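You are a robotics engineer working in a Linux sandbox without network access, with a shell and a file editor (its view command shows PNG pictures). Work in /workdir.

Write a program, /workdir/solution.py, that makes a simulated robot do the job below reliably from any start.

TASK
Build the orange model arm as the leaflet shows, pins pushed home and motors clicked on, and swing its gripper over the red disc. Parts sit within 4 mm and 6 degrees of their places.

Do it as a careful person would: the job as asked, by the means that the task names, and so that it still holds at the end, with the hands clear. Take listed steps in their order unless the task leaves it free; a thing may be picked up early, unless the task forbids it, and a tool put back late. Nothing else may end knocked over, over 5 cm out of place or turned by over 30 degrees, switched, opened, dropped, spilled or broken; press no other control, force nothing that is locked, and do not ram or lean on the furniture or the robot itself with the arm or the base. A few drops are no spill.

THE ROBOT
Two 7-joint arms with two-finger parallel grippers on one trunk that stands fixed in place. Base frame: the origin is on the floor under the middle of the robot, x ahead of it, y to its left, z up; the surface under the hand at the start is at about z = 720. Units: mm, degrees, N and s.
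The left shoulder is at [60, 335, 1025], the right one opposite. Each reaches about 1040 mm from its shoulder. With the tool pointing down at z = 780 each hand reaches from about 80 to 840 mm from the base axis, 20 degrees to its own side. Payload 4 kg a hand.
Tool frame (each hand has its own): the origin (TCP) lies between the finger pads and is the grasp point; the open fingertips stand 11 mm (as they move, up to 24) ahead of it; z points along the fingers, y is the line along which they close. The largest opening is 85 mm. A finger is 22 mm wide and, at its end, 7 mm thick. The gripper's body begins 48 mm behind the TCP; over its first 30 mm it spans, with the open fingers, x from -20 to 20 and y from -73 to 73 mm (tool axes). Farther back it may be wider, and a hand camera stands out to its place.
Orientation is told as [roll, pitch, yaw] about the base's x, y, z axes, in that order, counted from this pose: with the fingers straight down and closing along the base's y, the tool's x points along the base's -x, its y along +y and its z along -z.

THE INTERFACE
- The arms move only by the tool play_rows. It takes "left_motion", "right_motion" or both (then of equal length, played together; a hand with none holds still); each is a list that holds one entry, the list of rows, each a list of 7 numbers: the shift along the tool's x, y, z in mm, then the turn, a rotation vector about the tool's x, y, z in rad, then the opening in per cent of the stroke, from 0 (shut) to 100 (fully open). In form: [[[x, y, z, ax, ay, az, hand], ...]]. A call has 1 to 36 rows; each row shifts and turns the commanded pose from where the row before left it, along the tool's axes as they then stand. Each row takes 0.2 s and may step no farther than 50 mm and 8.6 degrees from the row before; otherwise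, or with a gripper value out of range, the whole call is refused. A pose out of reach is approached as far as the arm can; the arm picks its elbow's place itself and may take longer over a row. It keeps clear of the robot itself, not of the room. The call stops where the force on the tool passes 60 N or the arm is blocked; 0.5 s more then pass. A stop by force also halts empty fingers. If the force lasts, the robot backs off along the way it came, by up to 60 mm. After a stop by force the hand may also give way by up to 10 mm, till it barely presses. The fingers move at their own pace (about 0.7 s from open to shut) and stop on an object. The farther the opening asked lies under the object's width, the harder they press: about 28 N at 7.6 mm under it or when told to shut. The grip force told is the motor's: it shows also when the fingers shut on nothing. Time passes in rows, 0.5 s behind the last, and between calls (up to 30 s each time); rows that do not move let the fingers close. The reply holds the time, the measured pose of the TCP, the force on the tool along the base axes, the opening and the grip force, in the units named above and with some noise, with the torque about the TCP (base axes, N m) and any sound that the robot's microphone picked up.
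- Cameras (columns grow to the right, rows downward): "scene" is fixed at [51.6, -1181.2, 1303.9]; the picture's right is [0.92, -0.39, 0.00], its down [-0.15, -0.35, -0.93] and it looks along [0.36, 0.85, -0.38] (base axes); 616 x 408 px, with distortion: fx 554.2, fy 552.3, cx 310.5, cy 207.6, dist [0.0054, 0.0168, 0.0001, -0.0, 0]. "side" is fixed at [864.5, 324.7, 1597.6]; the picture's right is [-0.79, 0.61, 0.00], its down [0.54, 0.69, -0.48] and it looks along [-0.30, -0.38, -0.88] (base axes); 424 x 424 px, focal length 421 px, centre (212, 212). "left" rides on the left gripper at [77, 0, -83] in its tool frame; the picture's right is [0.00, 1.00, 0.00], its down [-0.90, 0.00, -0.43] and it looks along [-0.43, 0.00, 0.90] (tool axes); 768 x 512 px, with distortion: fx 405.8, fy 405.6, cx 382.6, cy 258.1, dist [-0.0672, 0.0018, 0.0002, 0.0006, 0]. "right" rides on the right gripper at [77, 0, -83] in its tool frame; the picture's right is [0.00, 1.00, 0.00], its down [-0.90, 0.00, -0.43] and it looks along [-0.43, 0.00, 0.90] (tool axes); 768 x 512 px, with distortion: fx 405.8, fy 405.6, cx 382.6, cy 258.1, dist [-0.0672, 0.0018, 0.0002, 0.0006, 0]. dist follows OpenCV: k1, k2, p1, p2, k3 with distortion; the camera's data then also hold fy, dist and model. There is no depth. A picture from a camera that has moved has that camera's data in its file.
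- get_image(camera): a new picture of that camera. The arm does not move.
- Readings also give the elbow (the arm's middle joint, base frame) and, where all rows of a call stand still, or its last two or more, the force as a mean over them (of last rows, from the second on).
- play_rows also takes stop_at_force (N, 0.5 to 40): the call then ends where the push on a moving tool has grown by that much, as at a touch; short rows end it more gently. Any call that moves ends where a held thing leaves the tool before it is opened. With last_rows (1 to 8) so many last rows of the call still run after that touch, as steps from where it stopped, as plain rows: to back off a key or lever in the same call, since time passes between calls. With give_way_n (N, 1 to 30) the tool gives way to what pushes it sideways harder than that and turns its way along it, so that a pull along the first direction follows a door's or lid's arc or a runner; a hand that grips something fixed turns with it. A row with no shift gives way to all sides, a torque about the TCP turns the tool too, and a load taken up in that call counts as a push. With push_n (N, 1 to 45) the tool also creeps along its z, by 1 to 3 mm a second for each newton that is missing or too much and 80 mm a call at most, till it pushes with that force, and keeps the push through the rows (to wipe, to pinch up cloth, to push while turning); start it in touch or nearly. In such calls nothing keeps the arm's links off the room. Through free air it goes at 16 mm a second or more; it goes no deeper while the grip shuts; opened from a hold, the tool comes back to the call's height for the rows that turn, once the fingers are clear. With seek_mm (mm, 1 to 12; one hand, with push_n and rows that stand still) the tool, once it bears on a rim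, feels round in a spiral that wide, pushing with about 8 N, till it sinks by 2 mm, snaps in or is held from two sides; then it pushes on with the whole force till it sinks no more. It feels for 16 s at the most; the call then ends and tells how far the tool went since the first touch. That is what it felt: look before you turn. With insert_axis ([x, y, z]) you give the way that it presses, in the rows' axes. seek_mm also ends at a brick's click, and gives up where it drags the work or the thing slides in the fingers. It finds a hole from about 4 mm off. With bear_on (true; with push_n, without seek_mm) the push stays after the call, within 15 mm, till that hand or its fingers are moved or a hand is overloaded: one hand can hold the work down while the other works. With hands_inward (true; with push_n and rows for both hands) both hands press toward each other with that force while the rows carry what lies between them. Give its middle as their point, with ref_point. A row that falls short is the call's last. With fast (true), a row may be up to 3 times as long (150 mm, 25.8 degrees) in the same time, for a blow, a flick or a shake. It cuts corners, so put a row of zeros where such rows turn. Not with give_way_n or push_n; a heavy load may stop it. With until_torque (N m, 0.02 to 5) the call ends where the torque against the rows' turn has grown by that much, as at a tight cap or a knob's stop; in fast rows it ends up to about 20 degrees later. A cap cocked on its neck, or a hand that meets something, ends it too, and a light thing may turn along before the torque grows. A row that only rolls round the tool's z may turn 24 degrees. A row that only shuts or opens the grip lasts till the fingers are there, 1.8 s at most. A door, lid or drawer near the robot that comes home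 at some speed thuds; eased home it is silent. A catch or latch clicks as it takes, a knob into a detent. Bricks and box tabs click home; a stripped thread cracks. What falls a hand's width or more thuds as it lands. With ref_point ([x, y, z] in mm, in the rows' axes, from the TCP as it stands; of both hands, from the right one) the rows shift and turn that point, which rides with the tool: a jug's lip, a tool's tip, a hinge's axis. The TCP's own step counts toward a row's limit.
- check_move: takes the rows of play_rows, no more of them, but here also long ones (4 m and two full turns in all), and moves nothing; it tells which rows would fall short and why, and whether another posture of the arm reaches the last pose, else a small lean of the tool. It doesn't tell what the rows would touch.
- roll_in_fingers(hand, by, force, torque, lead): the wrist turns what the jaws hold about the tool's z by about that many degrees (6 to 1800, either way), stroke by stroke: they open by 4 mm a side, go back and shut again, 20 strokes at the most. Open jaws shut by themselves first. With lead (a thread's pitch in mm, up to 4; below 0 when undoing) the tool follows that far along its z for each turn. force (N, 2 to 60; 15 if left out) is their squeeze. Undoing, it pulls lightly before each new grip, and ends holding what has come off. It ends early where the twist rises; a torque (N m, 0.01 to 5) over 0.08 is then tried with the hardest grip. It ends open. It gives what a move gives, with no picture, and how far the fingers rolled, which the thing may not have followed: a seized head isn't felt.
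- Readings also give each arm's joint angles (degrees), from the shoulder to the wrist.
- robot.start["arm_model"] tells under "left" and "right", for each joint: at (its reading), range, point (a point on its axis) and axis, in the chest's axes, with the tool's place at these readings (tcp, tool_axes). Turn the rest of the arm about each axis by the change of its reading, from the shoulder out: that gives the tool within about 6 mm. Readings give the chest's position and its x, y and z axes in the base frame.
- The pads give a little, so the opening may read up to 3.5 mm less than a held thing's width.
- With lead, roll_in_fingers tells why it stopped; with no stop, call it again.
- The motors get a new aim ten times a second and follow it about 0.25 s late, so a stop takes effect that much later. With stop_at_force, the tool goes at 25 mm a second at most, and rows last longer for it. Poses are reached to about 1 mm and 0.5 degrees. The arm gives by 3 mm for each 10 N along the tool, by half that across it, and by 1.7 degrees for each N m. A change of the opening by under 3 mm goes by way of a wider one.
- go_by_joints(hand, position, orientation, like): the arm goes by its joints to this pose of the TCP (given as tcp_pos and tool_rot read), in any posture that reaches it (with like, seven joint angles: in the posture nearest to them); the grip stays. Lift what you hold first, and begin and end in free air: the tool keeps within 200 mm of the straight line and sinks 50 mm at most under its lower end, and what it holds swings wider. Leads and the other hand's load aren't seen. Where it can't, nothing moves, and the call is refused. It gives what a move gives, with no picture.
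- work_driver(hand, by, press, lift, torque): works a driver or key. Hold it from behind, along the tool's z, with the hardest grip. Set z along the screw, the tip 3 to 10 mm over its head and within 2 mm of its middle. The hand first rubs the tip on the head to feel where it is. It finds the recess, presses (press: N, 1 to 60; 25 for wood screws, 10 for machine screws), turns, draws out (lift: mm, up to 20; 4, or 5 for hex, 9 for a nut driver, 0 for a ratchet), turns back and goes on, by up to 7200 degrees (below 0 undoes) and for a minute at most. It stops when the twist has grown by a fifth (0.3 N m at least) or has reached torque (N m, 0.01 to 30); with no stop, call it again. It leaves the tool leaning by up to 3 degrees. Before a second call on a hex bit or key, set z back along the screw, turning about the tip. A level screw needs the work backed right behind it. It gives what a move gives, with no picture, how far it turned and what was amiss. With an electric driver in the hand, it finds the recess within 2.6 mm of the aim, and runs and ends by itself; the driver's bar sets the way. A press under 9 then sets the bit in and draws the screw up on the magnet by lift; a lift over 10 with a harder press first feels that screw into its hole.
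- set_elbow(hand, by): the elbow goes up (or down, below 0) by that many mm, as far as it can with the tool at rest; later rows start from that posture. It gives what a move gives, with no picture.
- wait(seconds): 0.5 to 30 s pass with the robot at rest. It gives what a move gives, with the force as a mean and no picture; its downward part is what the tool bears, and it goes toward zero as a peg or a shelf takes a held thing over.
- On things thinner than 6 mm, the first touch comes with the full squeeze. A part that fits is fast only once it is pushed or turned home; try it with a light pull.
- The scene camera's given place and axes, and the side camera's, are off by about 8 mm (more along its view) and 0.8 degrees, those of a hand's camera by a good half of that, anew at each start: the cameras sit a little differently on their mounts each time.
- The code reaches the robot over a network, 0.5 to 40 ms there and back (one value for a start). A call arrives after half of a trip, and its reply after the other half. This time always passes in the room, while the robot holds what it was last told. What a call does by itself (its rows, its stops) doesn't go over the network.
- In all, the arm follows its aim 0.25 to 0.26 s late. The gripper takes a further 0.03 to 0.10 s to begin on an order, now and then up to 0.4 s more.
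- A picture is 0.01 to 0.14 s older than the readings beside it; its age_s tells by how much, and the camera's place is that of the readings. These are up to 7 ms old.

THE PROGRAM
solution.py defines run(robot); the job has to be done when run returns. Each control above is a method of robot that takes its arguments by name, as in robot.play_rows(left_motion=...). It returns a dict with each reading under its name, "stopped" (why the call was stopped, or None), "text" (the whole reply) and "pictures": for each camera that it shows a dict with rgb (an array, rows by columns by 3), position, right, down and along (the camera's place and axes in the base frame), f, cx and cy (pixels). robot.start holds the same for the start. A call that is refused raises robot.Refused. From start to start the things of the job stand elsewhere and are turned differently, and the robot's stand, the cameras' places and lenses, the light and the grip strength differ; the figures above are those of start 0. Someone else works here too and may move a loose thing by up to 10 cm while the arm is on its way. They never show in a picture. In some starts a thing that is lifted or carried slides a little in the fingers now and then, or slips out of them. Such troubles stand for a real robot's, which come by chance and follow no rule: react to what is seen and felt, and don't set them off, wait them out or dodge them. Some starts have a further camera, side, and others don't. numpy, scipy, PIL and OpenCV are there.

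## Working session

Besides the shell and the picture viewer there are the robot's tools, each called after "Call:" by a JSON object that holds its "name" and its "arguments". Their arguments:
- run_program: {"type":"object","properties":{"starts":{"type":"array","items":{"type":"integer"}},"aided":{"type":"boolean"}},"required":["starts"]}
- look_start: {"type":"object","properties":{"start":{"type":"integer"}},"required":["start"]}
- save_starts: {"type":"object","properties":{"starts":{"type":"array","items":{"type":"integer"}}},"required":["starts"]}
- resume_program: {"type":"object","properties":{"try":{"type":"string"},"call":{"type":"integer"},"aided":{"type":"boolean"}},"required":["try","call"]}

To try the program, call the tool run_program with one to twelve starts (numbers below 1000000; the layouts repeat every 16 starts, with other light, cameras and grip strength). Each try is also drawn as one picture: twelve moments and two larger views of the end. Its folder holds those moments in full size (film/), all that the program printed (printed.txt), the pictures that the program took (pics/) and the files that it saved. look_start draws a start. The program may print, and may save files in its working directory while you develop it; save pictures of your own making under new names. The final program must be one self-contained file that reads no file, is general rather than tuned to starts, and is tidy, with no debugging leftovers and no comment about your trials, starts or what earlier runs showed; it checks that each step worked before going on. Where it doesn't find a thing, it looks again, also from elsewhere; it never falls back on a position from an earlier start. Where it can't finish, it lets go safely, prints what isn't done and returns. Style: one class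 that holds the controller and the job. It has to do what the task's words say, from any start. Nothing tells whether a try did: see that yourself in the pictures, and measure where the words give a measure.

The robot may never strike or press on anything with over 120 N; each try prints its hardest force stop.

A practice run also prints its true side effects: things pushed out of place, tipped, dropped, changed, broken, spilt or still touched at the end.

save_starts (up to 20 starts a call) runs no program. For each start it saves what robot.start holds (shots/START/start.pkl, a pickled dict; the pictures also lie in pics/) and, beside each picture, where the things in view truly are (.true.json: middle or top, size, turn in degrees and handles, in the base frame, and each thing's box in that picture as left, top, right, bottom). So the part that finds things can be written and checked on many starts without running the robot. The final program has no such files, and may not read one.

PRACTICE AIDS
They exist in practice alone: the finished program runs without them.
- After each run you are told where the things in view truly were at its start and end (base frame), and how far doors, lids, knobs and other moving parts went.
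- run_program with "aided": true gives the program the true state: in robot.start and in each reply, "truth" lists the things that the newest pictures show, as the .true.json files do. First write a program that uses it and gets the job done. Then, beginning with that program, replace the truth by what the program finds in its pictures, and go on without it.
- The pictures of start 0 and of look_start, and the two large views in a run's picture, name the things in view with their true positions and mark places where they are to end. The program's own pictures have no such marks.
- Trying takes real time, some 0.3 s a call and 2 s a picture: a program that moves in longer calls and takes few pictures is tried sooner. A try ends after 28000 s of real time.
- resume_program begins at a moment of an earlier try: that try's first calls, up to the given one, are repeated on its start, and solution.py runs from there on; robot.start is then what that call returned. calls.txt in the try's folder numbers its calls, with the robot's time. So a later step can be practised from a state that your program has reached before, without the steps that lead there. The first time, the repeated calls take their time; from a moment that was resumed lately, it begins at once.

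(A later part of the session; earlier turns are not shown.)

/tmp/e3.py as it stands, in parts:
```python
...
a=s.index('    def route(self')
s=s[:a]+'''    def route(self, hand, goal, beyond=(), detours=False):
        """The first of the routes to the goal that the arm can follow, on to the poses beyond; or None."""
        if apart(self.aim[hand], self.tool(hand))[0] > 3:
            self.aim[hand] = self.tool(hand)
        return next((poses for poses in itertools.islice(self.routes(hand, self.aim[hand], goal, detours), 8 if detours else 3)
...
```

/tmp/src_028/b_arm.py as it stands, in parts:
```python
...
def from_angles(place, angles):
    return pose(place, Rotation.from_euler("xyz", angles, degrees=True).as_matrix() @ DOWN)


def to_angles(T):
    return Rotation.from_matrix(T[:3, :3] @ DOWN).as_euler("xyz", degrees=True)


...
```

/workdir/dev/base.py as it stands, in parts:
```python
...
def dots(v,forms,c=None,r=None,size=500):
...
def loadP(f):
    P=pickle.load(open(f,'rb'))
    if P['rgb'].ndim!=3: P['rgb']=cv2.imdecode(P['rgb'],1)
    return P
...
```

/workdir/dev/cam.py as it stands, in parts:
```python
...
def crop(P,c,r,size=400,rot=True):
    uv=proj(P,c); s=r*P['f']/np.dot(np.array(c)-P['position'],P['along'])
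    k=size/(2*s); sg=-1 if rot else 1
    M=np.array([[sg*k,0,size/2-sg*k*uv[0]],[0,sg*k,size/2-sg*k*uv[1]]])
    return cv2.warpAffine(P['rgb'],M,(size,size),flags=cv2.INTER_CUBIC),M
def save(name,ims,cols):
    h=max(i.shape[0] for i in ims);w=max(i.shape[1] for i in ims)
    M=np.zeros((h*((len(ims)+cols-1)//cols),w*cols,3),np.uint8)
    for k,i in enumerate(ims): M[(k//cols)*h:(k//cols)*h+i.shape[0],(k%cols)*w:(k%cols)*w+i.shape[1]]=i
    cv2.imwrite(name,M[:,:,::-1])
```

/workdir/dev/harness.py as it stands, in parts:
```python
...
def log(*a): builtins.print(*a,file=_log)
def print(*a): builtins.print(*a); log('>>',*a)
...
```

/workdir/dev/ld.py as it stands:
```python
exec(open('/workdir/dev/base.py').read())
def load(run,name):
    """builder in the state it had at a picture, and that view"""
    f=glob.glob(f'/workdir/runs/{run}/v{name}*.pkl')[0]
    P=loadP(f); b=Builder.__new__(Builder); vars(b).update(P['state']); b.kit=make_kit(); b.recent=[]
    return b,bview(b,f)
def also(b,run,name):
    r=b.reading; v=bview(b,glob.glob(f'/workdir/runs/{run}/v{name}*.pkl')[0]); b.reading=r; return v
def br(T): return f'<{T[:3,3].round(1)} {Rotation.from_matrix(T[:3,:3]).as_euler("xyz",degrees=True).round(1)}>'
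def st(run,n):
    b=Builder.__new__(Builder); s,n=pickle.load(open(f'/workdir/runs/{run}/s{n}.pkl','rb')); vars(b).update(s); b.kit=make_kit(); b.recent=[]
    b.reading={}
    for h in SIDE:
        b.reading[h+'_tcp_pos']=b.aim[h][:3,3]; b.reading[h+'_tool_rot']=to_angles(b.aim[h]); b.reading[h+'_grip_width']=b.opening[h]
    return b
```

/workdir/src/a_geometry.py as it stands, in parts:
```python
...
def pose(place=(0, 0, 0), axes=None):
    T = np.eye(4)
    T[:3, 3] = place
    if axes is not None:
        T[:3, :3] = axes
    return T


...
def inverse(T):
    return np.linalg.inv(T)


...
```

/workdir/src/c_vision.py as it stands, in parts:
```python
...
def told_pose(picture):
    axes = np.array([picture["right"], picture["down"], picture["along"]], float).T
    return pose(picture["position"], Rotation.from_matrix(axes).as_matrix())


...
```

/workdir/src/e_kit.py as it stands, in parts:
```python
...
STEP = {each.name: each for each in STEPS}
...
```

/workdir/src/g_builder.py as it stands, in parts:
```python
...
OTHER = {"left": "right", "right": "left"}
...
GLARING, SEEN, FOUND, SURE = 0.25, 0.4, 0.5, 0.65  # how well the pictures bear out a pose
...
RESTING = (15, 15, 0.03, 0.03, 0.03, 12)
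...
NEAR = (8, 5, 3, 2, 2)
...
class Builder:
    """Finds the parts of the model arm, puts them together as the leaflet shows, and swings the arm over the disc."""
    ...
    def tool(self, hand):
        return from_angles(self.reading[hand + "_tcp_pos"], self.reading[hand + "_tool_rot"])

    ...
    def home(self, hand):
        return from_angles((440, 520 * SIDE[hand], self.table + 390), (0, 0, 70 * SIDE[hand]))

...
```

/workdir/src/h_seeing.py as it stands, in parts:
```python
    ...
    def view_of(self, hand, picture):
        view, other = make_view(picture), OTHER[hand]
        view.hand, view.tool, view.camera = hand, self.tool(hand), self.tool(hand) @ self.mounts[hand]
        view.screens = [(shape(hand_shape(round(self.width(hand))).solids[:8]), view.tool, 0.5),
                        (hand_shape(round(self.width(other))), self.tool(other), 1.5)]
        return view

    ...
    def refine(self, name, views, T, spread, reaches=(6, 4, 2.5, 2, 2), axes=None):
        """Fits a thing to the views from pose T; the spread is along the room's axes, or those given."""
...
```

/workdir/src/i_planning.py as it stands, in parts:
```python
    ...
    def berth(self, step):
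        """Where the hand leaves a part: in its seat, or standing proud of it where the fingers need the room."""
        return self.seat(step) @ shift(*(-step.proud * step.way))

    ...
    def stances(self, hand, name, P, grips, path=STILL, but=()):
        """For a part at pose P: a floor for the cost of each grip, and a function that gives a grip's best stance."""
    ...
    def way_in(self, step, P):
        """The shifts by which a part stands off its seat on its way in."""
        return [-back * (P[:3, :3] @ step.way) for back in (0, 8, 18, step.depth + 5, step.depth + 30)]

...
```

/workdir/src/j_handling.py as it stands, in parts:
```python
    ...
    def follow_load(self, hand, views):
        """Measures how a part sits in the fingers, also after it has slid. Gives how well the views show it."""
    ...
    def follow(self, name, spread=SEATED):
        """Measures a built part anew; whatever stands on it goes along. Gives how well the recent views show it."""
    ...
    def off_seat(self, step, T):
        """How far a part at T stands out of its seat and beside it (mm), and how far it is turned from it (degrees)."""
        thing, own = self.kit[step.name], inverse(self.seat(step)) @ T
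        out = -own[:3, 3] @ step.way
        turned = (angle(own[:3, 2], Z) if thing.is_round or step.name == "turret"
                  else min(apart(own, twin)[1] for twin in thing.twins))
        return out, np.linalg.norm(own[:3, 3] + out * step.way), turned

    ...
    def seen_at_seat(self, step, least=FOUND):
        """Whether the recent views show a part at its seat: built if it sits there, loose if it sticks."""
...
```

View /workdir/v/a.png

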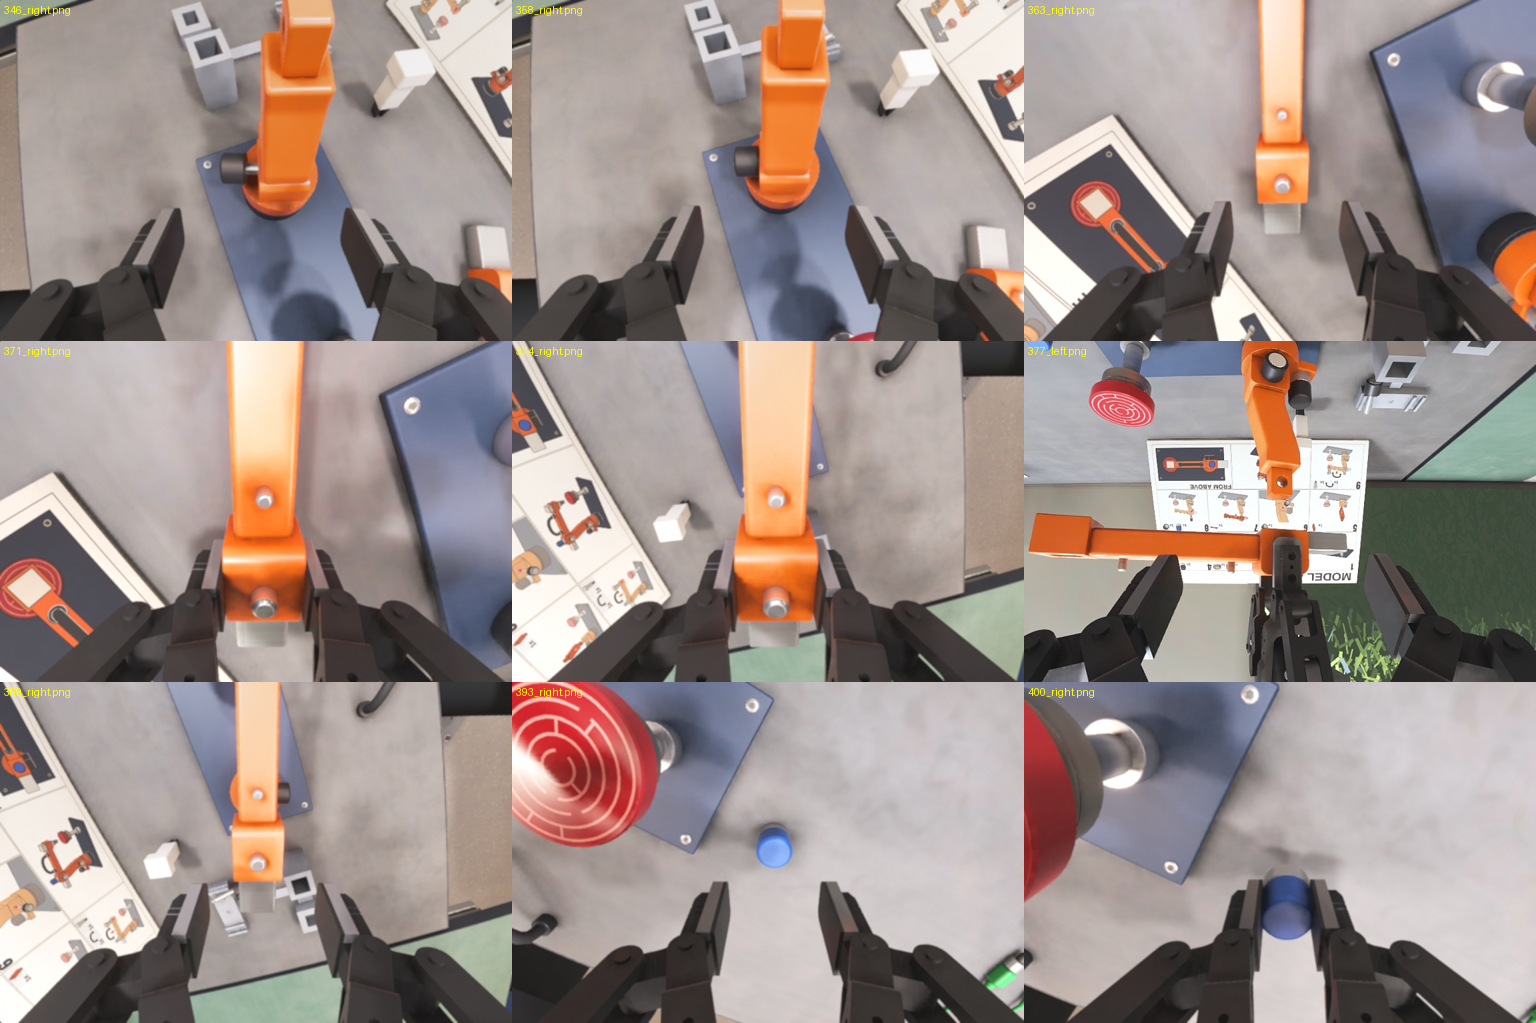

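```bash
cd /workdir; python3 - <<'E'
from PIL import Image, ImageDraw
import glob,json,numpy as np
ims=[]
for f in sorted(glob.glob('/workdir/runs/029_start105/pics/*.json')):
    n=f.split('/')[-1][:-5]
    if int(n[:3])<250: continue
    J=json.load(open(f)); im=Image.open(f[:-5]+'.png').convert('RGB')
    d=np.array([576,-134,812.])-J['position']; c=np.array([d@J['right'],d@J['down'],d@J['along']]); u=J['cx']+J['f']*c[0]/c[2]; v=J['cy']+J['f']*c[1]/c[2]; r=55*J['f']/abs(c[2])
    if c[2]<50 or not(30<u<738 and 20<v<490): continue
    im=im.crop((u-r,v-r,u+r,v+r)).resize((250,250),Image.BICUBIC).rotate(180)
    ImageDraw.Draw(im).text((4,4),n,fill=(255,255,0)); ims.append(im)
ims=ims[:8]+ims[-10:]
W=Image.new('RGB',(6*250,3*250))
for k,im in enumerate(ims): W.paste(im,(k%6*250,k//6*250))
W.save('/workdir/v/a.png')
E
```

```text
(no output)
```

View /workdir/v/a.png

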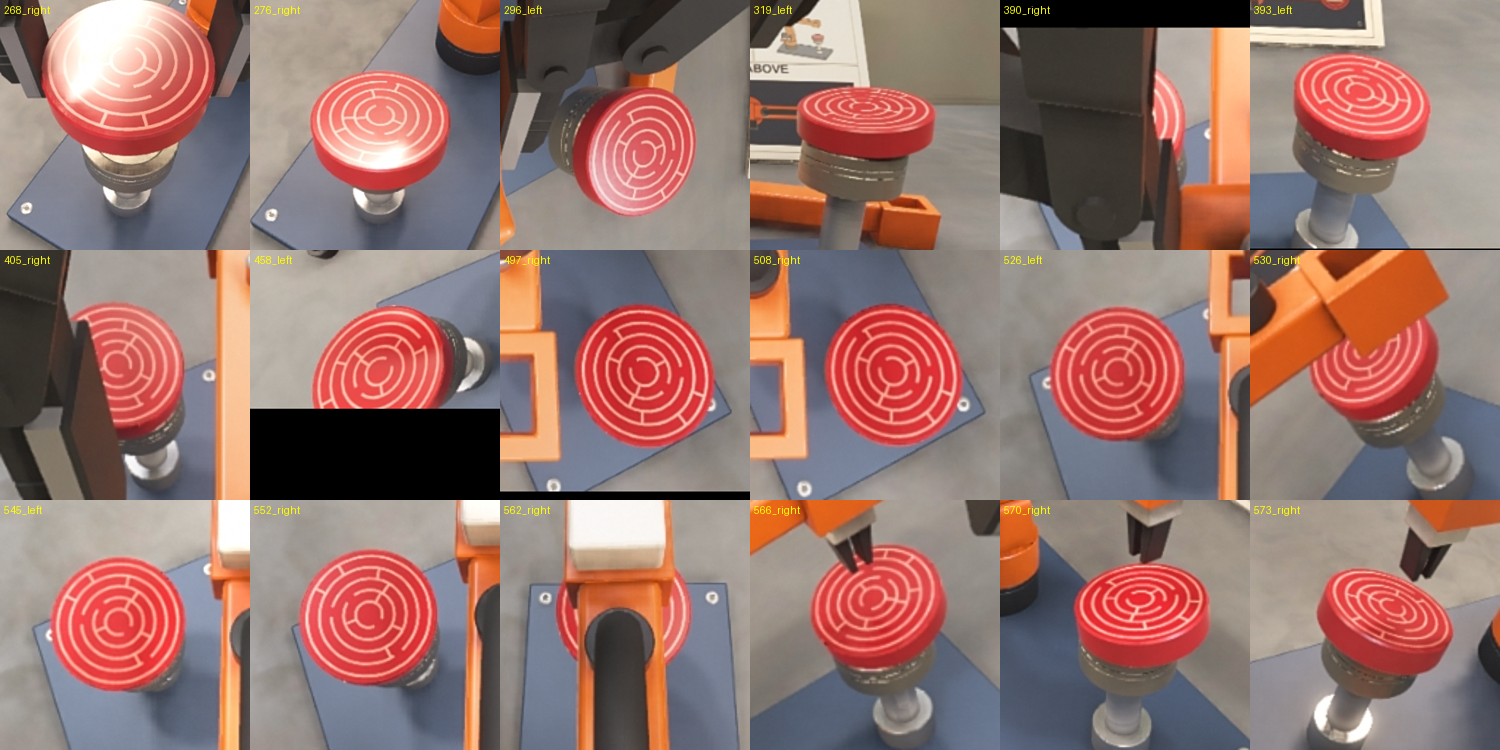

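Call:
{"name": "run_program", "arguments": {"starts": [100,105]}}

```text
start 100: the program ran to its end; ended at 855 s after 543 calls; force stops 0; side effects: none; picture: runs/030_start100/film.png
truly, at the start (base frame, mm): disc post middle [707.0, -39.0, 754.0], turned -15.0 degrees; disc cradle middle [463.0, -346.0, 730.0], turned -86.0 degrees; model disc middle [425.0, -214.0, 729.0], turned 166.0 degrees; arm pedestal middle [389.0, 211.0, 743.0], turned -95.0 degrees; arm turret middle [488.0, 151.0, 748.0], turned -12.0 degrees; lower arm middle [490.0, -34.0, 734.0], turned 3.0 degrees; joint pin middle [666.0, 215.0, 740.0], turned -90.0 degrees; forearm middle [692.0, -195.0, 742.0], turned -117.0 degrees; joint pin middle [665.0, 145.0, 739.0], turned -90.0 degrees; model gripper middle [712.0, 52.0, 760.0], turned -11.0 degrees; cable conduit middle [403.0, -62.0, 743.0], turned 49.0 degrees; model motor middle [427.0, 27.0, 735.0], turned 79.0 degrees; model motor middle [556.0, -231.0, 735.0], turned -30.0 degrees; model arm leaflet middle [901.0, -20.0, 853.0], turned -90.0 degrees; green plug middle [550.0, -518.0, 728.0], turned -90.0 degrees
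truly, at the end (base frame, mm): disc post middle [576.0, -134.0, 764.0], turned -85.0 degrees; disc cradle middle [576.0, -134.0, 800.0], turned 148.0 degrees; model disc middle [576.0, -134.0, 813.0], turned 5.0 degrees; arm pedestal middle [576.0, 10.0, 753.0], turned -170.0 degrees; arm turret middle [577.0, 18.0, 782.0], turned -90.0 degrees; lower arm middle [576.0, 13.0, 847.0], turned 90.0 degrees; joint pin middle [568.0, 6.0, 797.0], turned -85.0 degrees; forearm middle [577.0, -37.0, 907.0], turned -90.0 degrees; joint pin middle [568.0, 20.0, 897.0], turned -92.0 degrees; model gripper middle [576.0, -136.0, 889.0], turned -90.0 degrees; cable conduit middle [576.0, -59.0, 934.0], turned 90.0 degrees; model motor middle [577.0, 42.0, 793.0], turned 129.0 degrees; model motor middle [577.0, 20.0, 936.0], turned 127.0 degrees; green lead middle [443.0, -555.0, 723.0]; green plug middle [550.0, -518.0, 728.0], turned -90.0 degrees; green plug middle [550.0, -592.0, 728.0], turned -90.0 degrees
The arm is built, and its gripper hangs over the disc.
built 13 real 1346 robot 1207

start 105: the program ran to its end; ended at 804 s after 530 calls; force stops 0; side effects: none; picture: runs/030_start105/film.png
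truly, at the start (base frame, mm): disc post middle [668.0, -336.0, 754.0], turned -128.0 degrees; disc cradle middle [766.0, -380.0, 730.0], turned 58.0 degrees; model disc middle [494.0, -297.0, 729.0], turned -123.0 degrees; arm pedestal middle [455.0, 205.0, 743.0], turned 32.0 degrees; arm turret middle [395.0, 307.0, 748.0], turned 8.0 degrees; lower arm middle [692.0, 41.0, 735.0], turned 76.0 degrees; joint pin middle [666.0, 215.0, 740.0], turned -90.0 degrees; forearm middle [683.0, -132.0, 742.0], turned -109.0 degrees; joint pin middle [665.0, 145.0, 739.0], turned -90.0 degrees; model gripper middle [688.0, 280.0, 760.0], turned 76.0 degrees; cable conduit middle [422.0, -213.0, 743.0], turned 175.0 degrees; model motor middle [474.0, -50.0, 735.0], turned -150.0 degrees; model motor middle [465.0, 84.0, 735.0], turned -121.0 degrees
truly, at the end (base frame, mm): disc post middle [576.0, -134.0, 764.0], turned 148.0 degrees; disc cradle middle [576.0, -134.0, 800.0], turned 161.0 degrees; model disc middle [577.0, -134.0, 813.0], turned 158.0 degrees; arm pedestal middle [576.0, 10.0, 753.0], turned -66.0 degrees; arm turret middle [577.0, 18.0, 782.0], turned -91.0 degrees; lower arm middle [576.0, 13.0, 847.0], turned -90.0 degrees; joint pin middle [568.0, 7.0, 797.0], turned -92.0 degrees; forearm middle [576.0, -37.0, 907.0], turned -90.0 degrees; joint pin middle [568.0, 20.0, 897.0], turned -90.0 degrees; model gripper middle [576.0, -135.0, 889.0], turned 90.0 degrees; cable conduit middle [576.0, -59.0, 934.0], turned -90.0 degrees; model motor middle [577.0, 42.0, 793.0], turned 80.0 degrees; model motor middle [577.0, 20.0, 936.0], turned 63.0 degrees; green lead middle [443.0, -555.0, 723.0]; green plug middle [550.0, -518.0, 728.0], turned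 -90.0 degrees; green plug middle [550.0, -592.0, 728.0], turned -90.0 degrees
The arm is built, and its gripper hangs over the disc.
built 13 real 1287 robot 1149
```

```bash
cd /workdir; grep -n "assemble( blue motor" -A32 runs/030_start100/log.txt | cut -c1-200 | head -60; ls runs/030_start100/ | grep "^s" | tr '\n' ' '
```

```text
711:assemble( blue motor ) @370
712-  plan( blue motor <[581.1  21.3 921. ] [   0.5   -1.2 -111.3]> ) = {hand=right pick={grip={pose=<[-0.  0. 33.] [180.   0. 180.]> width=24 cost=0.67 spares=[20 13 7] square=<[-0.  0. 33.] [180.   
713-  take( right blue motor {grip={pose=<[-0.  0. 33.] [180.   0. 180.]> width=24 cost=0.67 spares=[20 13 7] square=<[-0.  0. 33.] [180.   0. 180.]>} pose=<[ 556.4 -231.4  753.1] [180.    0.  -82.3]>
714-     #371 598s/4.3 r 2  [574.1, -2.6, 987.9] [0.1, -15.0, 68.8] F [0.16, 0.06, -0.03] w 43.7 0.1 J [  51   40   47   71  -43   74 -115]
715-     #373 601s/2.8 r 14  [556.1, -229.5, 822.3] [0.2, -0.2, 97.5] F [-0.2, 0.1, -0.9] w 43.7 0.1 J [ 35  46  40  93 -35  55 -65]
716-     pic v374r
717-     refine blue motor 0.87 1.00 <[ 555.8 -231.2  720.1] [ 0. -0.  8.]> d [-0.5  0.2 -0. ] [ 0.  -0.   0.3]
718-     #375 604s/2.3 r 5 {'stop_at_force': 6} [555.8, -233.8, 775.2] [-0.1, 0.2, 98.0] F [0.4, -0.4, -0.3] w 43.7 0.0 J [ 33  50  37  95 -38  49 -62]
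719-     #376 605s/1.1 r 2 {'stop_at_force': 6} [554.4, -230.1, 759.2] [0.3, -0.1, 98.1] F [-0.7, -0.3, -0.2] w 43.7 0.1 J [ 33  51  36  95 -39  48 -62]
720-     #377 606s/0.9 r 1 {'stop_at_force': 6} [556.6, -230.8, 753.6] [-0.4, -0.2, 98.0] F [-0.1, 0.9, 0.2] w 43.7 0.1 J [ 32  52  36  95 -40  46 -61]
721-     #378 606s/0.8 r 1 {'stop_at_force': 6} [555.3, -232.0, 753.1] [-0.1, 0.2, 98.1] F [-0.2, -0.2, 0.2] w 43.7 0.1 J [ 33  52  36  95 -39  46 -61]
722-     #379 607s/0.7 r 1 {'stop_at_force': 6} [556.7, -231.8, 752.6] [0.3, -0.1, 97.5] F [-0.6, -0.1, 0.3] w 43.7 0.0 J [ 32  52  36  94 -39  47 -62]
723-     #380 608s/1.6 r 2  [557.3, -231.2, 753.1] [0.3, -0.2, 97.7] F [0.09, -0.18, 0.28] w 23.8 39.5 J [ 32  52  36  94 -39  47 -62]
724-     #381 610s/1.8 r 3  [556.6, -231.0, 776.5] [0.3, -0.1, 97.8] F [-0.8, 0.0, -0.5] w 23.8 40.1 J [ 34  50  38  94 -38  50 -62]
725-     pic v382r
726-    follow_load( right [v382r] ) @382
727-       refine blue motor 0.60 0.97 <[ 556.1 -229.3  741.8] [ 0.4 -1.4 97.8]> d [ 1.7  0.1 -1.8] [ 0.1 -1.3 -0. ]
728-       refine blue motor 0.44 1.00 <[ 550.7 -189.8  725.8] [  0.5 -51.9  97.4]> d [-1.8 -0.   0.1] [-0.   2.2 -0. ]
729-       refine blue motor 0.64 1.00 <[ 551.7 -196.1  723. ] [  0.2 -31.5  97.6]> d [ 0.1 -0.2 -1.2] [-0.2 -1.4 -0. ]
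730-       refine blue motor 0.36 0.98 <[ 553.6 -215.7  723.1] [  0.8 -10.8  97.9]> d [-1.6  0.6 -0.8] [0.6 1.3 0.1]
731-       refine blue motor 0.63 1.00 <[ 551.5 -192.   717.5] [ -0.  -29.7  97.6]> d [-1.4 -0.5  0.3] [-0.4  0.4 -0. ]
732-       refine blue motor 0.63 0.99 <[ 551.5 -197.5  734.1] [  0.8 -45.7  97.4]> d [-0.8  0.3  0.3] [ 0.3  2.4 -0.1]
733-       refine blue motor 0.44 1.00 <[ 552.4 -211.   715.3] [  1.2 -11.9  97.9]> d [-0.4  1.1  1.1] [0.9 0.2 0.1]
734-    =follow_load 0.60 cpu 0.6
735-  =take True cpu 0.9
736-  insert( blue motor right {grip={name=blue motor pose=<[-0.8 -0.  34.8] [-179.9   -1.3 -180. ]> width=24 cost=0.00 spares=[20 13 7] square=<[-0.  0. 33.] [180.   0. 180.]>} pose=<[581.6  22.8 955
737-     #384 617s/9.8 r 28  [585.2, 23.2, 993.3] [0.4, 0.1, -126.6] F [0.9, 0.0, 0.2] w 23.8 39.6 J [ 38  49  14  41 -10  90  24]
738-    line_up( blue motor right ) @384
739-       pic v385r
740-      follow_load( right [v385r] ) @385
741-         refine blue motor 0.71 0.97 <[584.9  22.1 959.6] [   0.6   -0.8 -126.6]> d [-0.5  0.1  1. ] [ 0.2  0.5 -0. ]
742-      =follow_load 0.71 cpu 0.1
743-      follow( forearm ) @385
s040.pkl s062.pkl s094.pkl s119.pkl s145.pkl s176.pkl s202.pkl s235.pkl s255.pkl s277.pkl s286.pkl s309.pkl s328.pkl s332.pkl s339.pkl s370.pkl s395.pkl s428.pkl s446.pkl s472.pkl s511.pkl s529.pkl s543.pkl solution.py 
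```

```bash
cd /workdir; grep -n "assemble( disc" -A52 runs/030_start105/log.txt | cut -c1-200 | head -70; ls runs/030_start105/ | grep "^s" | tr '\n' ' '; sed -n 215,255p runs/029_start105/calls.txt | tr '\n' ';'
```

```text
389:assemble( disc ) @198
390-  plan( disc <[ 576.6 -134.2  803. ] [ -2.1  -1.1 -90.2]> ) = {hand=right pick={grip={pose=<[-0.   0.  24.3] [180.   0. 180.]> width=58 cost=0.00 spares=[20 13 7] square=<[-0.   0.  24.3] [180.   
391-  take( right disc {grip={pose=<[-0.   0.  24.3] [180.   0. 180.]> width=58 cost=0.00 spares=[20 13 7] square=<[-0.   0.  24.3] [180.   0. 180.]>} pose=<[ 494.  -297.3  744.2] [ 180.    -0.  -179.
392-     #199 317s/2.7 r 2  [591.6, 40.2, 879.3] [0.2, 0.2, -114.6] F [0.14, 0.08, -0.05] w 78.7 0.0 J [ 28  56 -19  50  17  76  22]
393-     #201 322s/4.2 r 21  [494.4, -296.9, 813.2] [-0.1, 0.1, 0.4] F [0.6, 0.1, 0.3] w 78.7 0.0 J [-26  45 -47 105  43  49 138]
394-     pic v202r
395-     refine disc 0.92 1.00 <[ 494.2 -296.6  719.9] [-0. -0.  3.]> d [0.1 0.6 0. ] [-0.  -0.   2.6]
396-     #203 324s/2.2 r 5 {'stop_at_force': 6} [494.9, -295.3, 767.1] [0.2, -0.3, 2.9] F [0.0, 0.2, 0.2] w 78.7 0.1 J [-23  50 -43 107  49  43 135]
397-     #204 325s/1.1 r 2 {'stop_at_force': 6} [492.7, -296.7, 750.2] [-0.2, 0.0, 3.4] F [-1.1, 0.1, -0.7] w 78.7 0.1 J [-22  51 -41 108  51  41 134]
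398-     #205 326s/1.0 r 1 {'stop_at_force': 6} [494.6, -297.0, 744.1] [0.3, 0.3, 2.9] F [0.2, -0.4, -0.1] w 78.7 0.1 J [-22  52 -41 107  51  41 134]
399-     #206 327s/0.8 r 1 {'stop_at_force': 6} [494.5, -297.0, 744.1] [-0.2, 0.0, 2.9] F [-0.2, -0.6, -0.5] w 78.7 0.1 J [-22  52 -40 108  51  41 133]
400-     #207 328s/0.7 r 1 {'stop_at_force': 6} [494.5, -297.0, 744.1] [-0.2, 0.0, 2.9] F [-0.5, -0.4, 0.1] w 78.7 0.0 J [-22  52 -40 108  51  41 133]
401-     #208 330s/1.9 r 2  [494.6, -297.0, 744.5] [-0.1, 0.0, 3.1] F [-0.1, 0.08, 0.11] w 57.7 34.4 J [-22  52 -40 108  51  41 134]
402-     #209 331s/1.5 r 3  [493.7, -296.9, 769.4] [-0.1, 0.0, 3.1] F [-0.6, 0.9, 0.0] w 57.7 34.7 J [-23  49 -43 107  49  44 136]
403-     pic v210r
404-    follow_load( right [v210r] ) @210
405-       refine disc 0.94 0.98 <[ 493.4 -297.   744.8] [-0.2 -0.5  3.1]> d [-0.3  0.  -0.3] [-0.1 -0.5 -0. ]
406-    =follow_load 0.94 cpu 0.1
407-  =take True cpu 0.4
408-  insert( disc right {grip={name=disc pose=<[ 0.5 -0.1 24.6] [ 179.9   -0.5 -180. ]> width=58 cost=0.00 spares=[20 13 7] square=<[-0.   0.  24.3] [180.   0. 180.]>} pose=<[ 577.5 -134.3  827.6] [-
409-     #212 335s/4.0 r 17  [577.7, -133.9, 864.5] [-2.0, -0.1, -74.9] F [-0.5, -0.4, 0.5] w 57.7 35.2 J [  6  47 -29  75  22  65  68]
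410-    line_up( disc right ) @212
411-       pic v213r
412-      follow_load( right [v213r] ) @213
413-         refine disc 0.86 0.98 <[ 576.7 -133.9  838.6] [ -2.2   0.8 -75. ]> d [ 0.  -0.  -1.3] [-0.1  1.5 -0. ]
414-      =follow_load 0.86 cpu 0.1
415-      follow( cradle ) @213
416-         refine cradle 0.79 0.68 <[ 576.1 -134.4  789.9] [ -1.6  -1.2 -89.9]> d [-0.1 -0.1 -0. ] [ 0.5 -0.1  0.3]
417-      =follow 0.79 cpu 0.2
418-    =line_up True cpu 0.3
419-     #214 337s/1.9 r 2 {'stop_at_force': 6} [578.6, -133.5, 845.1] [-1.5, -1.5, -75.0] F [0.5, -0.5, 0.0] w 57.7 35.2 J [  7  48 -27  76  24  62  67]
420-     #215 338s/1.0 r 1 {'stop_at_force': 6} [576.9, -133.9, 840.1] [-2.0, -1.6, -75.1] F [0.1, -0.3, -0.3] w 57.7 34.2 J [  7  49 -27  76  24  62  66]
421-     #216 338s/0.9 r 1 {'stop_at_force': 6} [577.1, -132.9, 838.3] [-1.5, -1.5, -74.6] F [0.0, 0.1, -0.6] w 57.7 34.8 J [  7  49 -27  77  24  62  67]
422-    push_in( disc right <[ 577.  -133.5  828.9] [-178.4    1.6  105.1]> [-0. -0. -1.] ) @216
423-       #217 340s/2.8 r 3 {'stop_at_force': 6} [577.6, -132.6, 828.7] [-1.4, -1.4, -74.6] F [-0.3, 0.1, 1.2] w 57.7 34.5 J [  7  50 -27  78  25  60  66]
424-    =push_in -0.18 cpu 0.0
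425-     #218 341s/1.4 r 2  [577.4, -132.9, 827.7] [-1.4, -1.4, -74.6] F [-0.26, -0.31, 0.3] w 77.9 0.0 J [  7  50 -27  78  25  60  66]
426-     #219 342s/1.1 r 3  [577.1, -133.1, 853.1] [-1.4, -1.4, -74.6] F [-0.1, 0.0, 0.9] w 77.9 0.0 J [  7  48 -28  76  24  63  67]
427-     #220 343s/1.1 r 3  [578.0, -130.6, 898.4] [-1.4, -1.4, -74.6] F [-0.1, -0.9, 0.0] w 77.9 0.1 J [  7  45 -28  73  22  69  68]
428-     pic v221r
429-    check_seat( disc ) @221
430-      follow( cradle ) @221
431-         refine cradle 0.00 0.00 <[ 576.1 -134.4  789.9] [ -1.6  -1.2 -89.9]> d [0. 0. 0.] [ 0. -0. -0.]
432-      =follow 0.00 cpu 0.0
433-       refine disc 0.85 1.00 <[ 576.2 -134.2  803. ] [ -1.   -0.4 -89.7]> d [ 0.1 -0.2  0. ] [0.6 0.8 0.2]
434-      follow( disc ) @221
435-         refine disc 0.85 1.00 <[ 576.3 -134.2  803. ] [ -0.9  -0.3 -89.6]> d [0. 0. 0.] [0.2 0.1 0.2]
436-      =follow 0.85 cpu 0.1
437-    =check_seat None cpu 0.1
438-  =insert None cpu 0.6
439-=assemble None cpu 3.2
440-assemble( lower arm ) @221
441-    plan_passing( lower arm left ) = {hand=left pick={grip={pose=<[-3.1 15.  10.3] [94.3 73.7  4.5]> width=31.10 cost=0.00 spares=[20 13 7] square=<[-3.1 15.  10.3] [94.3 73.7  4.5]>} pose=<[683. 
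s040.pkl s066.pkl s085.pkl s096.pkl s122.pkl s138.pkl s148.pkl s173.pkl s198.pkl s221.pkl s255.pkl s273.pkl s292.pkl s309.pkl s321.pkl s338.pkl s369.pkl s398.pkl s424.pkl s442.pkl s466.pkl s500.pkl s516.pkl s530.pkl solution.py 215 360.1 s play_rows;216 361.0 s play_rows;217 361.7 s play_rows;218 363.1 s play_rows;219 364.4 s play_rows;220 365.6 s play_rows;221 366.7 s play_rows;222 366.7 s get_image;223 370.3 s play_rows;224 370.4 s check_move;225 373.7 s play_rows;226 373.8 s get_image;227 376.5 s play_rows;228 377.6 s play_rows;229 378.4 s play_rows;230 379.1 s play_rows;231 379.9 s play_rows;232 381.2 s play_rows;233 382.3 s play_rows;234 382.4 s get_image;235 382.8 s check_move;236 387.0 s play_rows;237 387.0 s get_image;238 388.6 s play_rows;239 389.4 s play_rows;240 390.1 s play_rows;241 391.6 s play_rows;242 392.7 s play_rows;243 393.9 s play_rows;244 395.0 s play_rows;245 395.0 s get_image;246 399.7 s check_move;247 405.5 s play_rows;248 405.5 s check_move;249 406.9 s play_rows;250 407.1 s check_move;251 411.2 s play_rows;252 411.3 s get_image;253 414.1 s play_rows;254 415.2 s play_rows;255 416.0 s play_rows;
```

```bash
cd /workdir; cat > dev/clean.py <<'E'
# views from a clean (unlogged) run, with a builder state from a logged run of the same start
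exec(open('/workdir/dev/ld.py').read())
from PIL import Image
def cview(b,run,ref,name,width):
    hand=name.split('_')[1]; f=f'/workdir/runs/{run}/pics/{name}'
    P=json.load(open(f+'.json')); P['rgb']=np.asarray(Image.open(f+'.png').convert('RGB'))
    R=loadP(sorted(glob.glob(f'/workdir/runs/{ref}/v*{hand[0]}.pkl'))[3]); tool=from_angles(R['last'][hand+'_tcp_pos'],R['last'][hand+'_tool_rot'])
    T=told_pose(P)@inverse(inverse(tool)@told_pose(R))
    b.reading=dict(b.reading); b.reading[hand+'_tcp_pos']=T[:3,3]; b.reading[hand+'_tool_rot']=to_angles(T); b.reading[hand+'_grip_width']=width
    o=OTHER[hand]; H=b.home(o); b.reading[o+'_tcp_pos']=H[:3,3]; b.reading[o+'_tool_rot']=to_angles(H)
    b.aim[hand]=T
    v=b.view_of(hand,P); v.rgb=v.image.clip(0,255).astype(np.uint8); return v
_ref=Builder.refine
def loud(b,name,views,T,*a,**k):
    r=_ref(b,name,views,T,*a,**k); print('    refine',name,f'{r.score:.2f} {r.share:.2f}',br(r.pose)); return r
Builder.refine=loud
E
cat > dev/t52.py <<'E'
__name__='x'
exec(open('dev/clean.py').read())
b,_=load('030_start100','382'); print(br(b.tool('right')), br(b.held['right'].pose))
v=cview(b,'029_start100','030_start100','400_right',23.8); print(br(b.tool('right')))
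print(b.follow_load('right',[v]), br(b.held['right'].pose))
print('--- disc')
b,_=load('030_start105','210'); R='029_start105','030_start105'
v=cview(b,*R,'265_right',57.7); print('tool',br(b.tool('right')))
print(b.follow_load('right',[v]), br(b.held['right'].pose))
v=cview(b,*R,'268_right',57.7); print('tool',br(b.tool('right'))); b.recent=[v]
print(b.follow_load('right',[v]), br(b.held['right'].pose)); print('cradle',br(b.places['cradle'])); print(b.follow('cradle'),br(b.places['cradle']))
K=b.kit; ims=[dots(v,[(K['disc'].form,b.tool('right')@inverse(b.held['right'].pose)),(K['cradle'].form,b.places['cradle'])],np.array([576,-134,825.]),60,600)]
b.held={}
v=cview(b,*R,'276_right',78); b.recent=[v]; print('tool',br(b.tool('right')))
print(b.seen_at_seat(STEP['disc']), b.built, br(b.places['disc']), b.off_seat(STEP['disc'],b.places['disc']))
ims.append(dots(v,[(K['disc'].form,b.places['disc'])],np.array([576,-134,815.]),50,600))
cv2.imwrite('v/a.png',np.hstack(ims)[...,::-1])
E
python3 dev/t52.py
```

```text
<[ 556.6 -231.   776.5] [179.7   0.1 -82.2]> <[-0.  0. 33.] [180.   0. 180.]>
<[ 557.8 -233.2  778.6] [-179.8    0.    29.7]>
    refine blue motor 0.67 0.95 <[ 558.  -233.2  744.5] [   0.1   -0.1 -150.3]>
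0.6739030509110019 <[ 0.1 -0.1 34.2] [-179.7   -0.  -180. ]>
--- disc
tool <[ 492.4 -297.1  769.1] [179.8   0.1  29.6]>
    refine disc 0.79 0.98 <[ 491.1 -297.8  740.7] [  -0.     5.6 -150.4]>
0.7881936037844385 <[-4.2  0.  28.1] [ 179.8    5.7 -180. ]>
tool <[ 576.1 -136.8  867.3] [-179.2    4.2  -59.3]>
    refine disc 0.73 0.97 <[ 573.  -130.1  837. ] [ -1.4   4.4 120.5]>
0.7333170465867257 <[-9.6  0.  29.6] [179.4   8.5 179.9]>
cradle <[ 576.1 -134.5  789.9] [ -2.1  -1.1 -90.2]>
    refine cradle 0.63 0.77 <[ 576.5 -134.4  789.9] [ -1.6  -1.2 -90.3]>
0.6285571757989385 <[ 576.5 -134.4  789.9] [ -1.6  -1.2 -90.3]>
tool <[ 584.5 -150.4  903.8] [-179.9    7.   -59.5]>
    refine disc 0.70 1.00 <[ 578.  -136.6  800.4] [ -0.5  -3.7 -90.1]>
    refine disc 0.67 1.00 <[ 578.  -137.9  803. ] [ -0.6  -4.1 -90.3]>
True ['pedestal', 'post', 'turret', 'cradle', 'black motor', 'disc'] <[ 578.  -137.9  803. ] [ -0.6  -4.1 -90.3]> (np.float64(-0.03133962878700913), np.float64(3.8443656529070047), np.float64(3.116741828572807))
```

View /workdir/v/a.png

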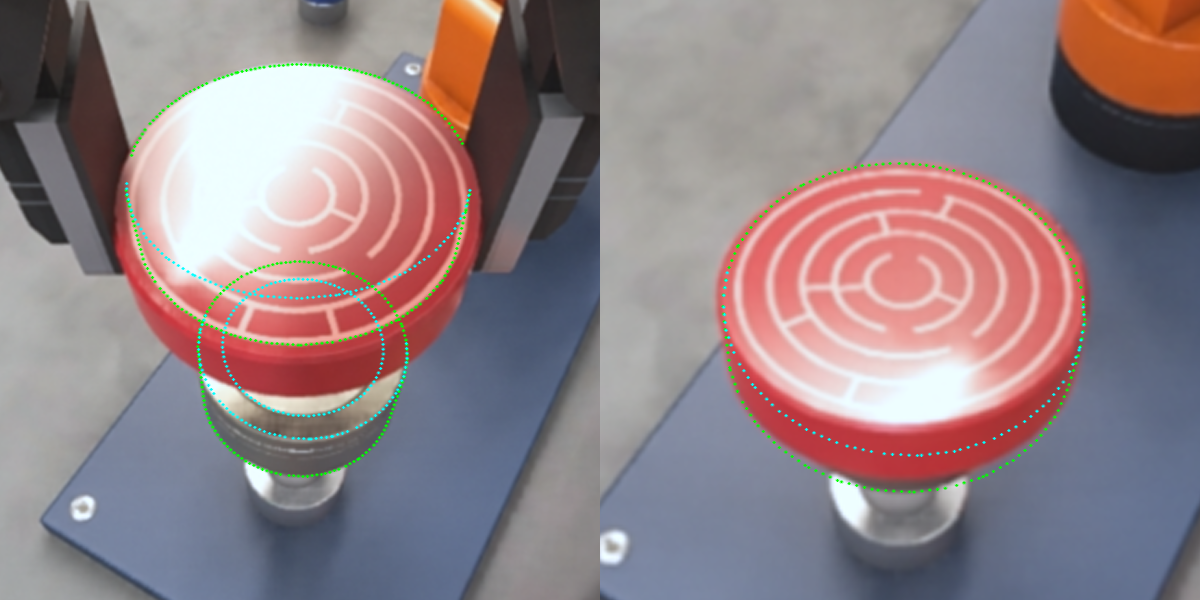

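```bash
cd /workdir; python3 - <<'E'
import glob,re,numpy as np,collections
np.set_printoptions(suppress=True,precision=1,linewidth=200)
D=collections.defaultdict(list)
for f in sorted(glob.glob('runs/02[3-9]*/log.txt')+glob.glob('runs/030*/log.txt')):
    t=open(f).read()
    if 'The arm is built' not in t: continue
    for m in re.finditer(r'seat ([a-z ]+) \[(.*?)\]',t): D[m[1]].append([float(x) for x in m[2].split()])
for n,a in D.items():
    a=np.array(a); print(f'{n:13s}',len(a),'out',np.percentile(a[:,0],[0,5,50,95,100]),'beside',np.percentile(a[:,1],[50,95,100]),'turned',np.percentile(a[:,2],[50,95,100]))
E
cat > dev/t53.py <<'E'
__name__='x'
exec(open('dev/clean.py').read())
b,_=load('030_start100','382'); R='029_start100','030_start100'
H=b.held.pop('right')
b.places['blue motor']=pose((556,-231,720))
v=cview(b,*R,'393_right',43.7); f=b.refine('blue motor',[v],b.places['blue motor'],RESTING,NEAR); print('tool',br(b.tool('right')))
del b.places['blue motor']
v=cview(b,*R,'400_right',23.8); print('tool',br(b.tool('right')))
for z in (33,35,37):
    H.pose=pose((0,0,z),H.pose[:3,:3]); b.held['right']=H
    print(b.follow_load('right',[v]), br(b.held['right'].pose))
E
python3 dev/t53.py
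```

```text
pedestal      42 out [-0.2 -0.1  0.5  0.8  1. ] beside [0.4 0.9 1. ] turned [0.5 0.8 1. ]
post          42 out [-0.5 -0.4  0.1  0.4  0.7] beside [0.4 0.7 0.9] turned [0.3 0.6 0.6]
turret        42 out [-0.7 -0.4 -0.2  0.1  0.6] beside [0.4 0.7 0.9] turned [0.8 1.  1.1]
cradle        42 out [0.  0.  0.3 0.5 0.7] beside [0.5 0.8 1. ] turned [0.5 1.3 1.3]
black motor   42 out [-0.5 -0.4  0.   0.2  0.2] beside [1.3 1.7 1.7] turned [0.5 1.2 1.3]
disc          42 out [0.  0.1 0.4 0.7 0.9] beside [0.5 1.  1.9] turned [0.9 1.9 2.5]
lower arm     42 out [-0.9 -0.5 -0.2  0.3  0.3] beside [0.6 1.1 1.9] turned [1.3 2.5 3.3]
shoulder pin  42 out [0.  0.1 0.3 0.9 1.3] beside [1.1 1.3 1.6] turned [0.9 1.8 1.9]
forearm       42 out [-0.9 -0.8 -0.4  0.1  0.3] beside [0.3 1.3 2.5] turned [1.8 2.5 3. ]
blue motor    42 out [-0.1  0.2  0.5  0.7  0.9] beside [0.4 1.  2.2] turned [0.4 0.8 1.1]
elbow pin     42 out [-0.2  0.3  0.6  1.   1.3] beside [1.2 2.  2.5] turned [0.9 1.4 1.6]
conduit       42 out [-0.1  0.   0.2  0.4  1. ] beside [0.6 0.8 1.7] turned [0.6 1.2 1.4]
gripper       42 out [0.4 0.6 0.8 1.8 2.8] beside [0.7 1.3 3.5] turned [0.7 1.1 1.3]
    refine blue motor 0.89 1.00 <[ 557.  -231.4  720. ] [-0.  -0.   0.6]>
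tool <[ 557.  -229.2  824.1] [179.8  -0.   30.3]>
tool <[ 557.8 -233.2  778.6] [-179.8    0.    29.7]>
    refine blue motor 0.67 0.95 <[ 558.  -233.2  744.5] [   0.1   -0.1 -150.3]>
0.6739030509110019 <[ 0.1 -0.1 34.2] [-179.7   -0.  -180. ]>
    refine blue motor 0.66 0.94 <[ 558.  -233.3  744.3] [   0.2    0.2 -150.3]>
0.6616581066437107 <[-0.1 -0.  34.3] [-179.6    0.2 -180. ]>
    refine blue motor 0.68 0.93 <[ 557.9 -233.4  744. ] [   0.3    0.4 -150.3]>
0.6810088821150677 <[-0.3 -0.  34.6] [-179.5    0.4 -180. ]>
```

```bash
cd /workdir; cat >> dev/t53.py <<'E'
print('search forced'); SURE=0.75
H.pose=pose((0,0,33),H.pose[:3,:3]); b.held['right']=H
print(b.follow_load('right',[v]), br(b.held['right'].pose))
s=STEP['blue motor']; P=b.berth(s); print('put', b.stances('right','blue motor',P,[H],b.way_in(s,P))[1](0) is not None)
E
python3 dev/t53.py | tail -10
```

```text
search forced
    refine blue motor 0.67 0.94 <[ 558.  -233.3  744.5] [   0.3   -0.  -150.3]>
    refine blue motor 0.48 1.00 <[ 526.2 -250.7  730.8] [  -0.2  -35.9 -150.2]>
    refine blue motor 0.56 0.99 <[ 556.7 -233.9  751.5] [   0.1  -18.6 -150.2]>
    refine blue motor 0.79 1.00 <[ 558.4 -232.9  759.6] [   0.2  -29.2 -149.9]>
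    refine blue motor 0.36 0.99 <[ 532.4 -247.6  738.5] [   0.1  -34.2 -150.2]>
    refine blue motor 0.43 0.99 <[ 522.6 -251.7  724. ] [  -0.8  -30.  -150.4]>
    refine blue motor 0.43 0.99 <[ 532.1 -247.8  739.1] [  -0.6  -70.4 -149.3]>
0.7947919031221612 <[ 9.8 -0.  16.3] [-179.4  -29.1  179.5]>
put False
```

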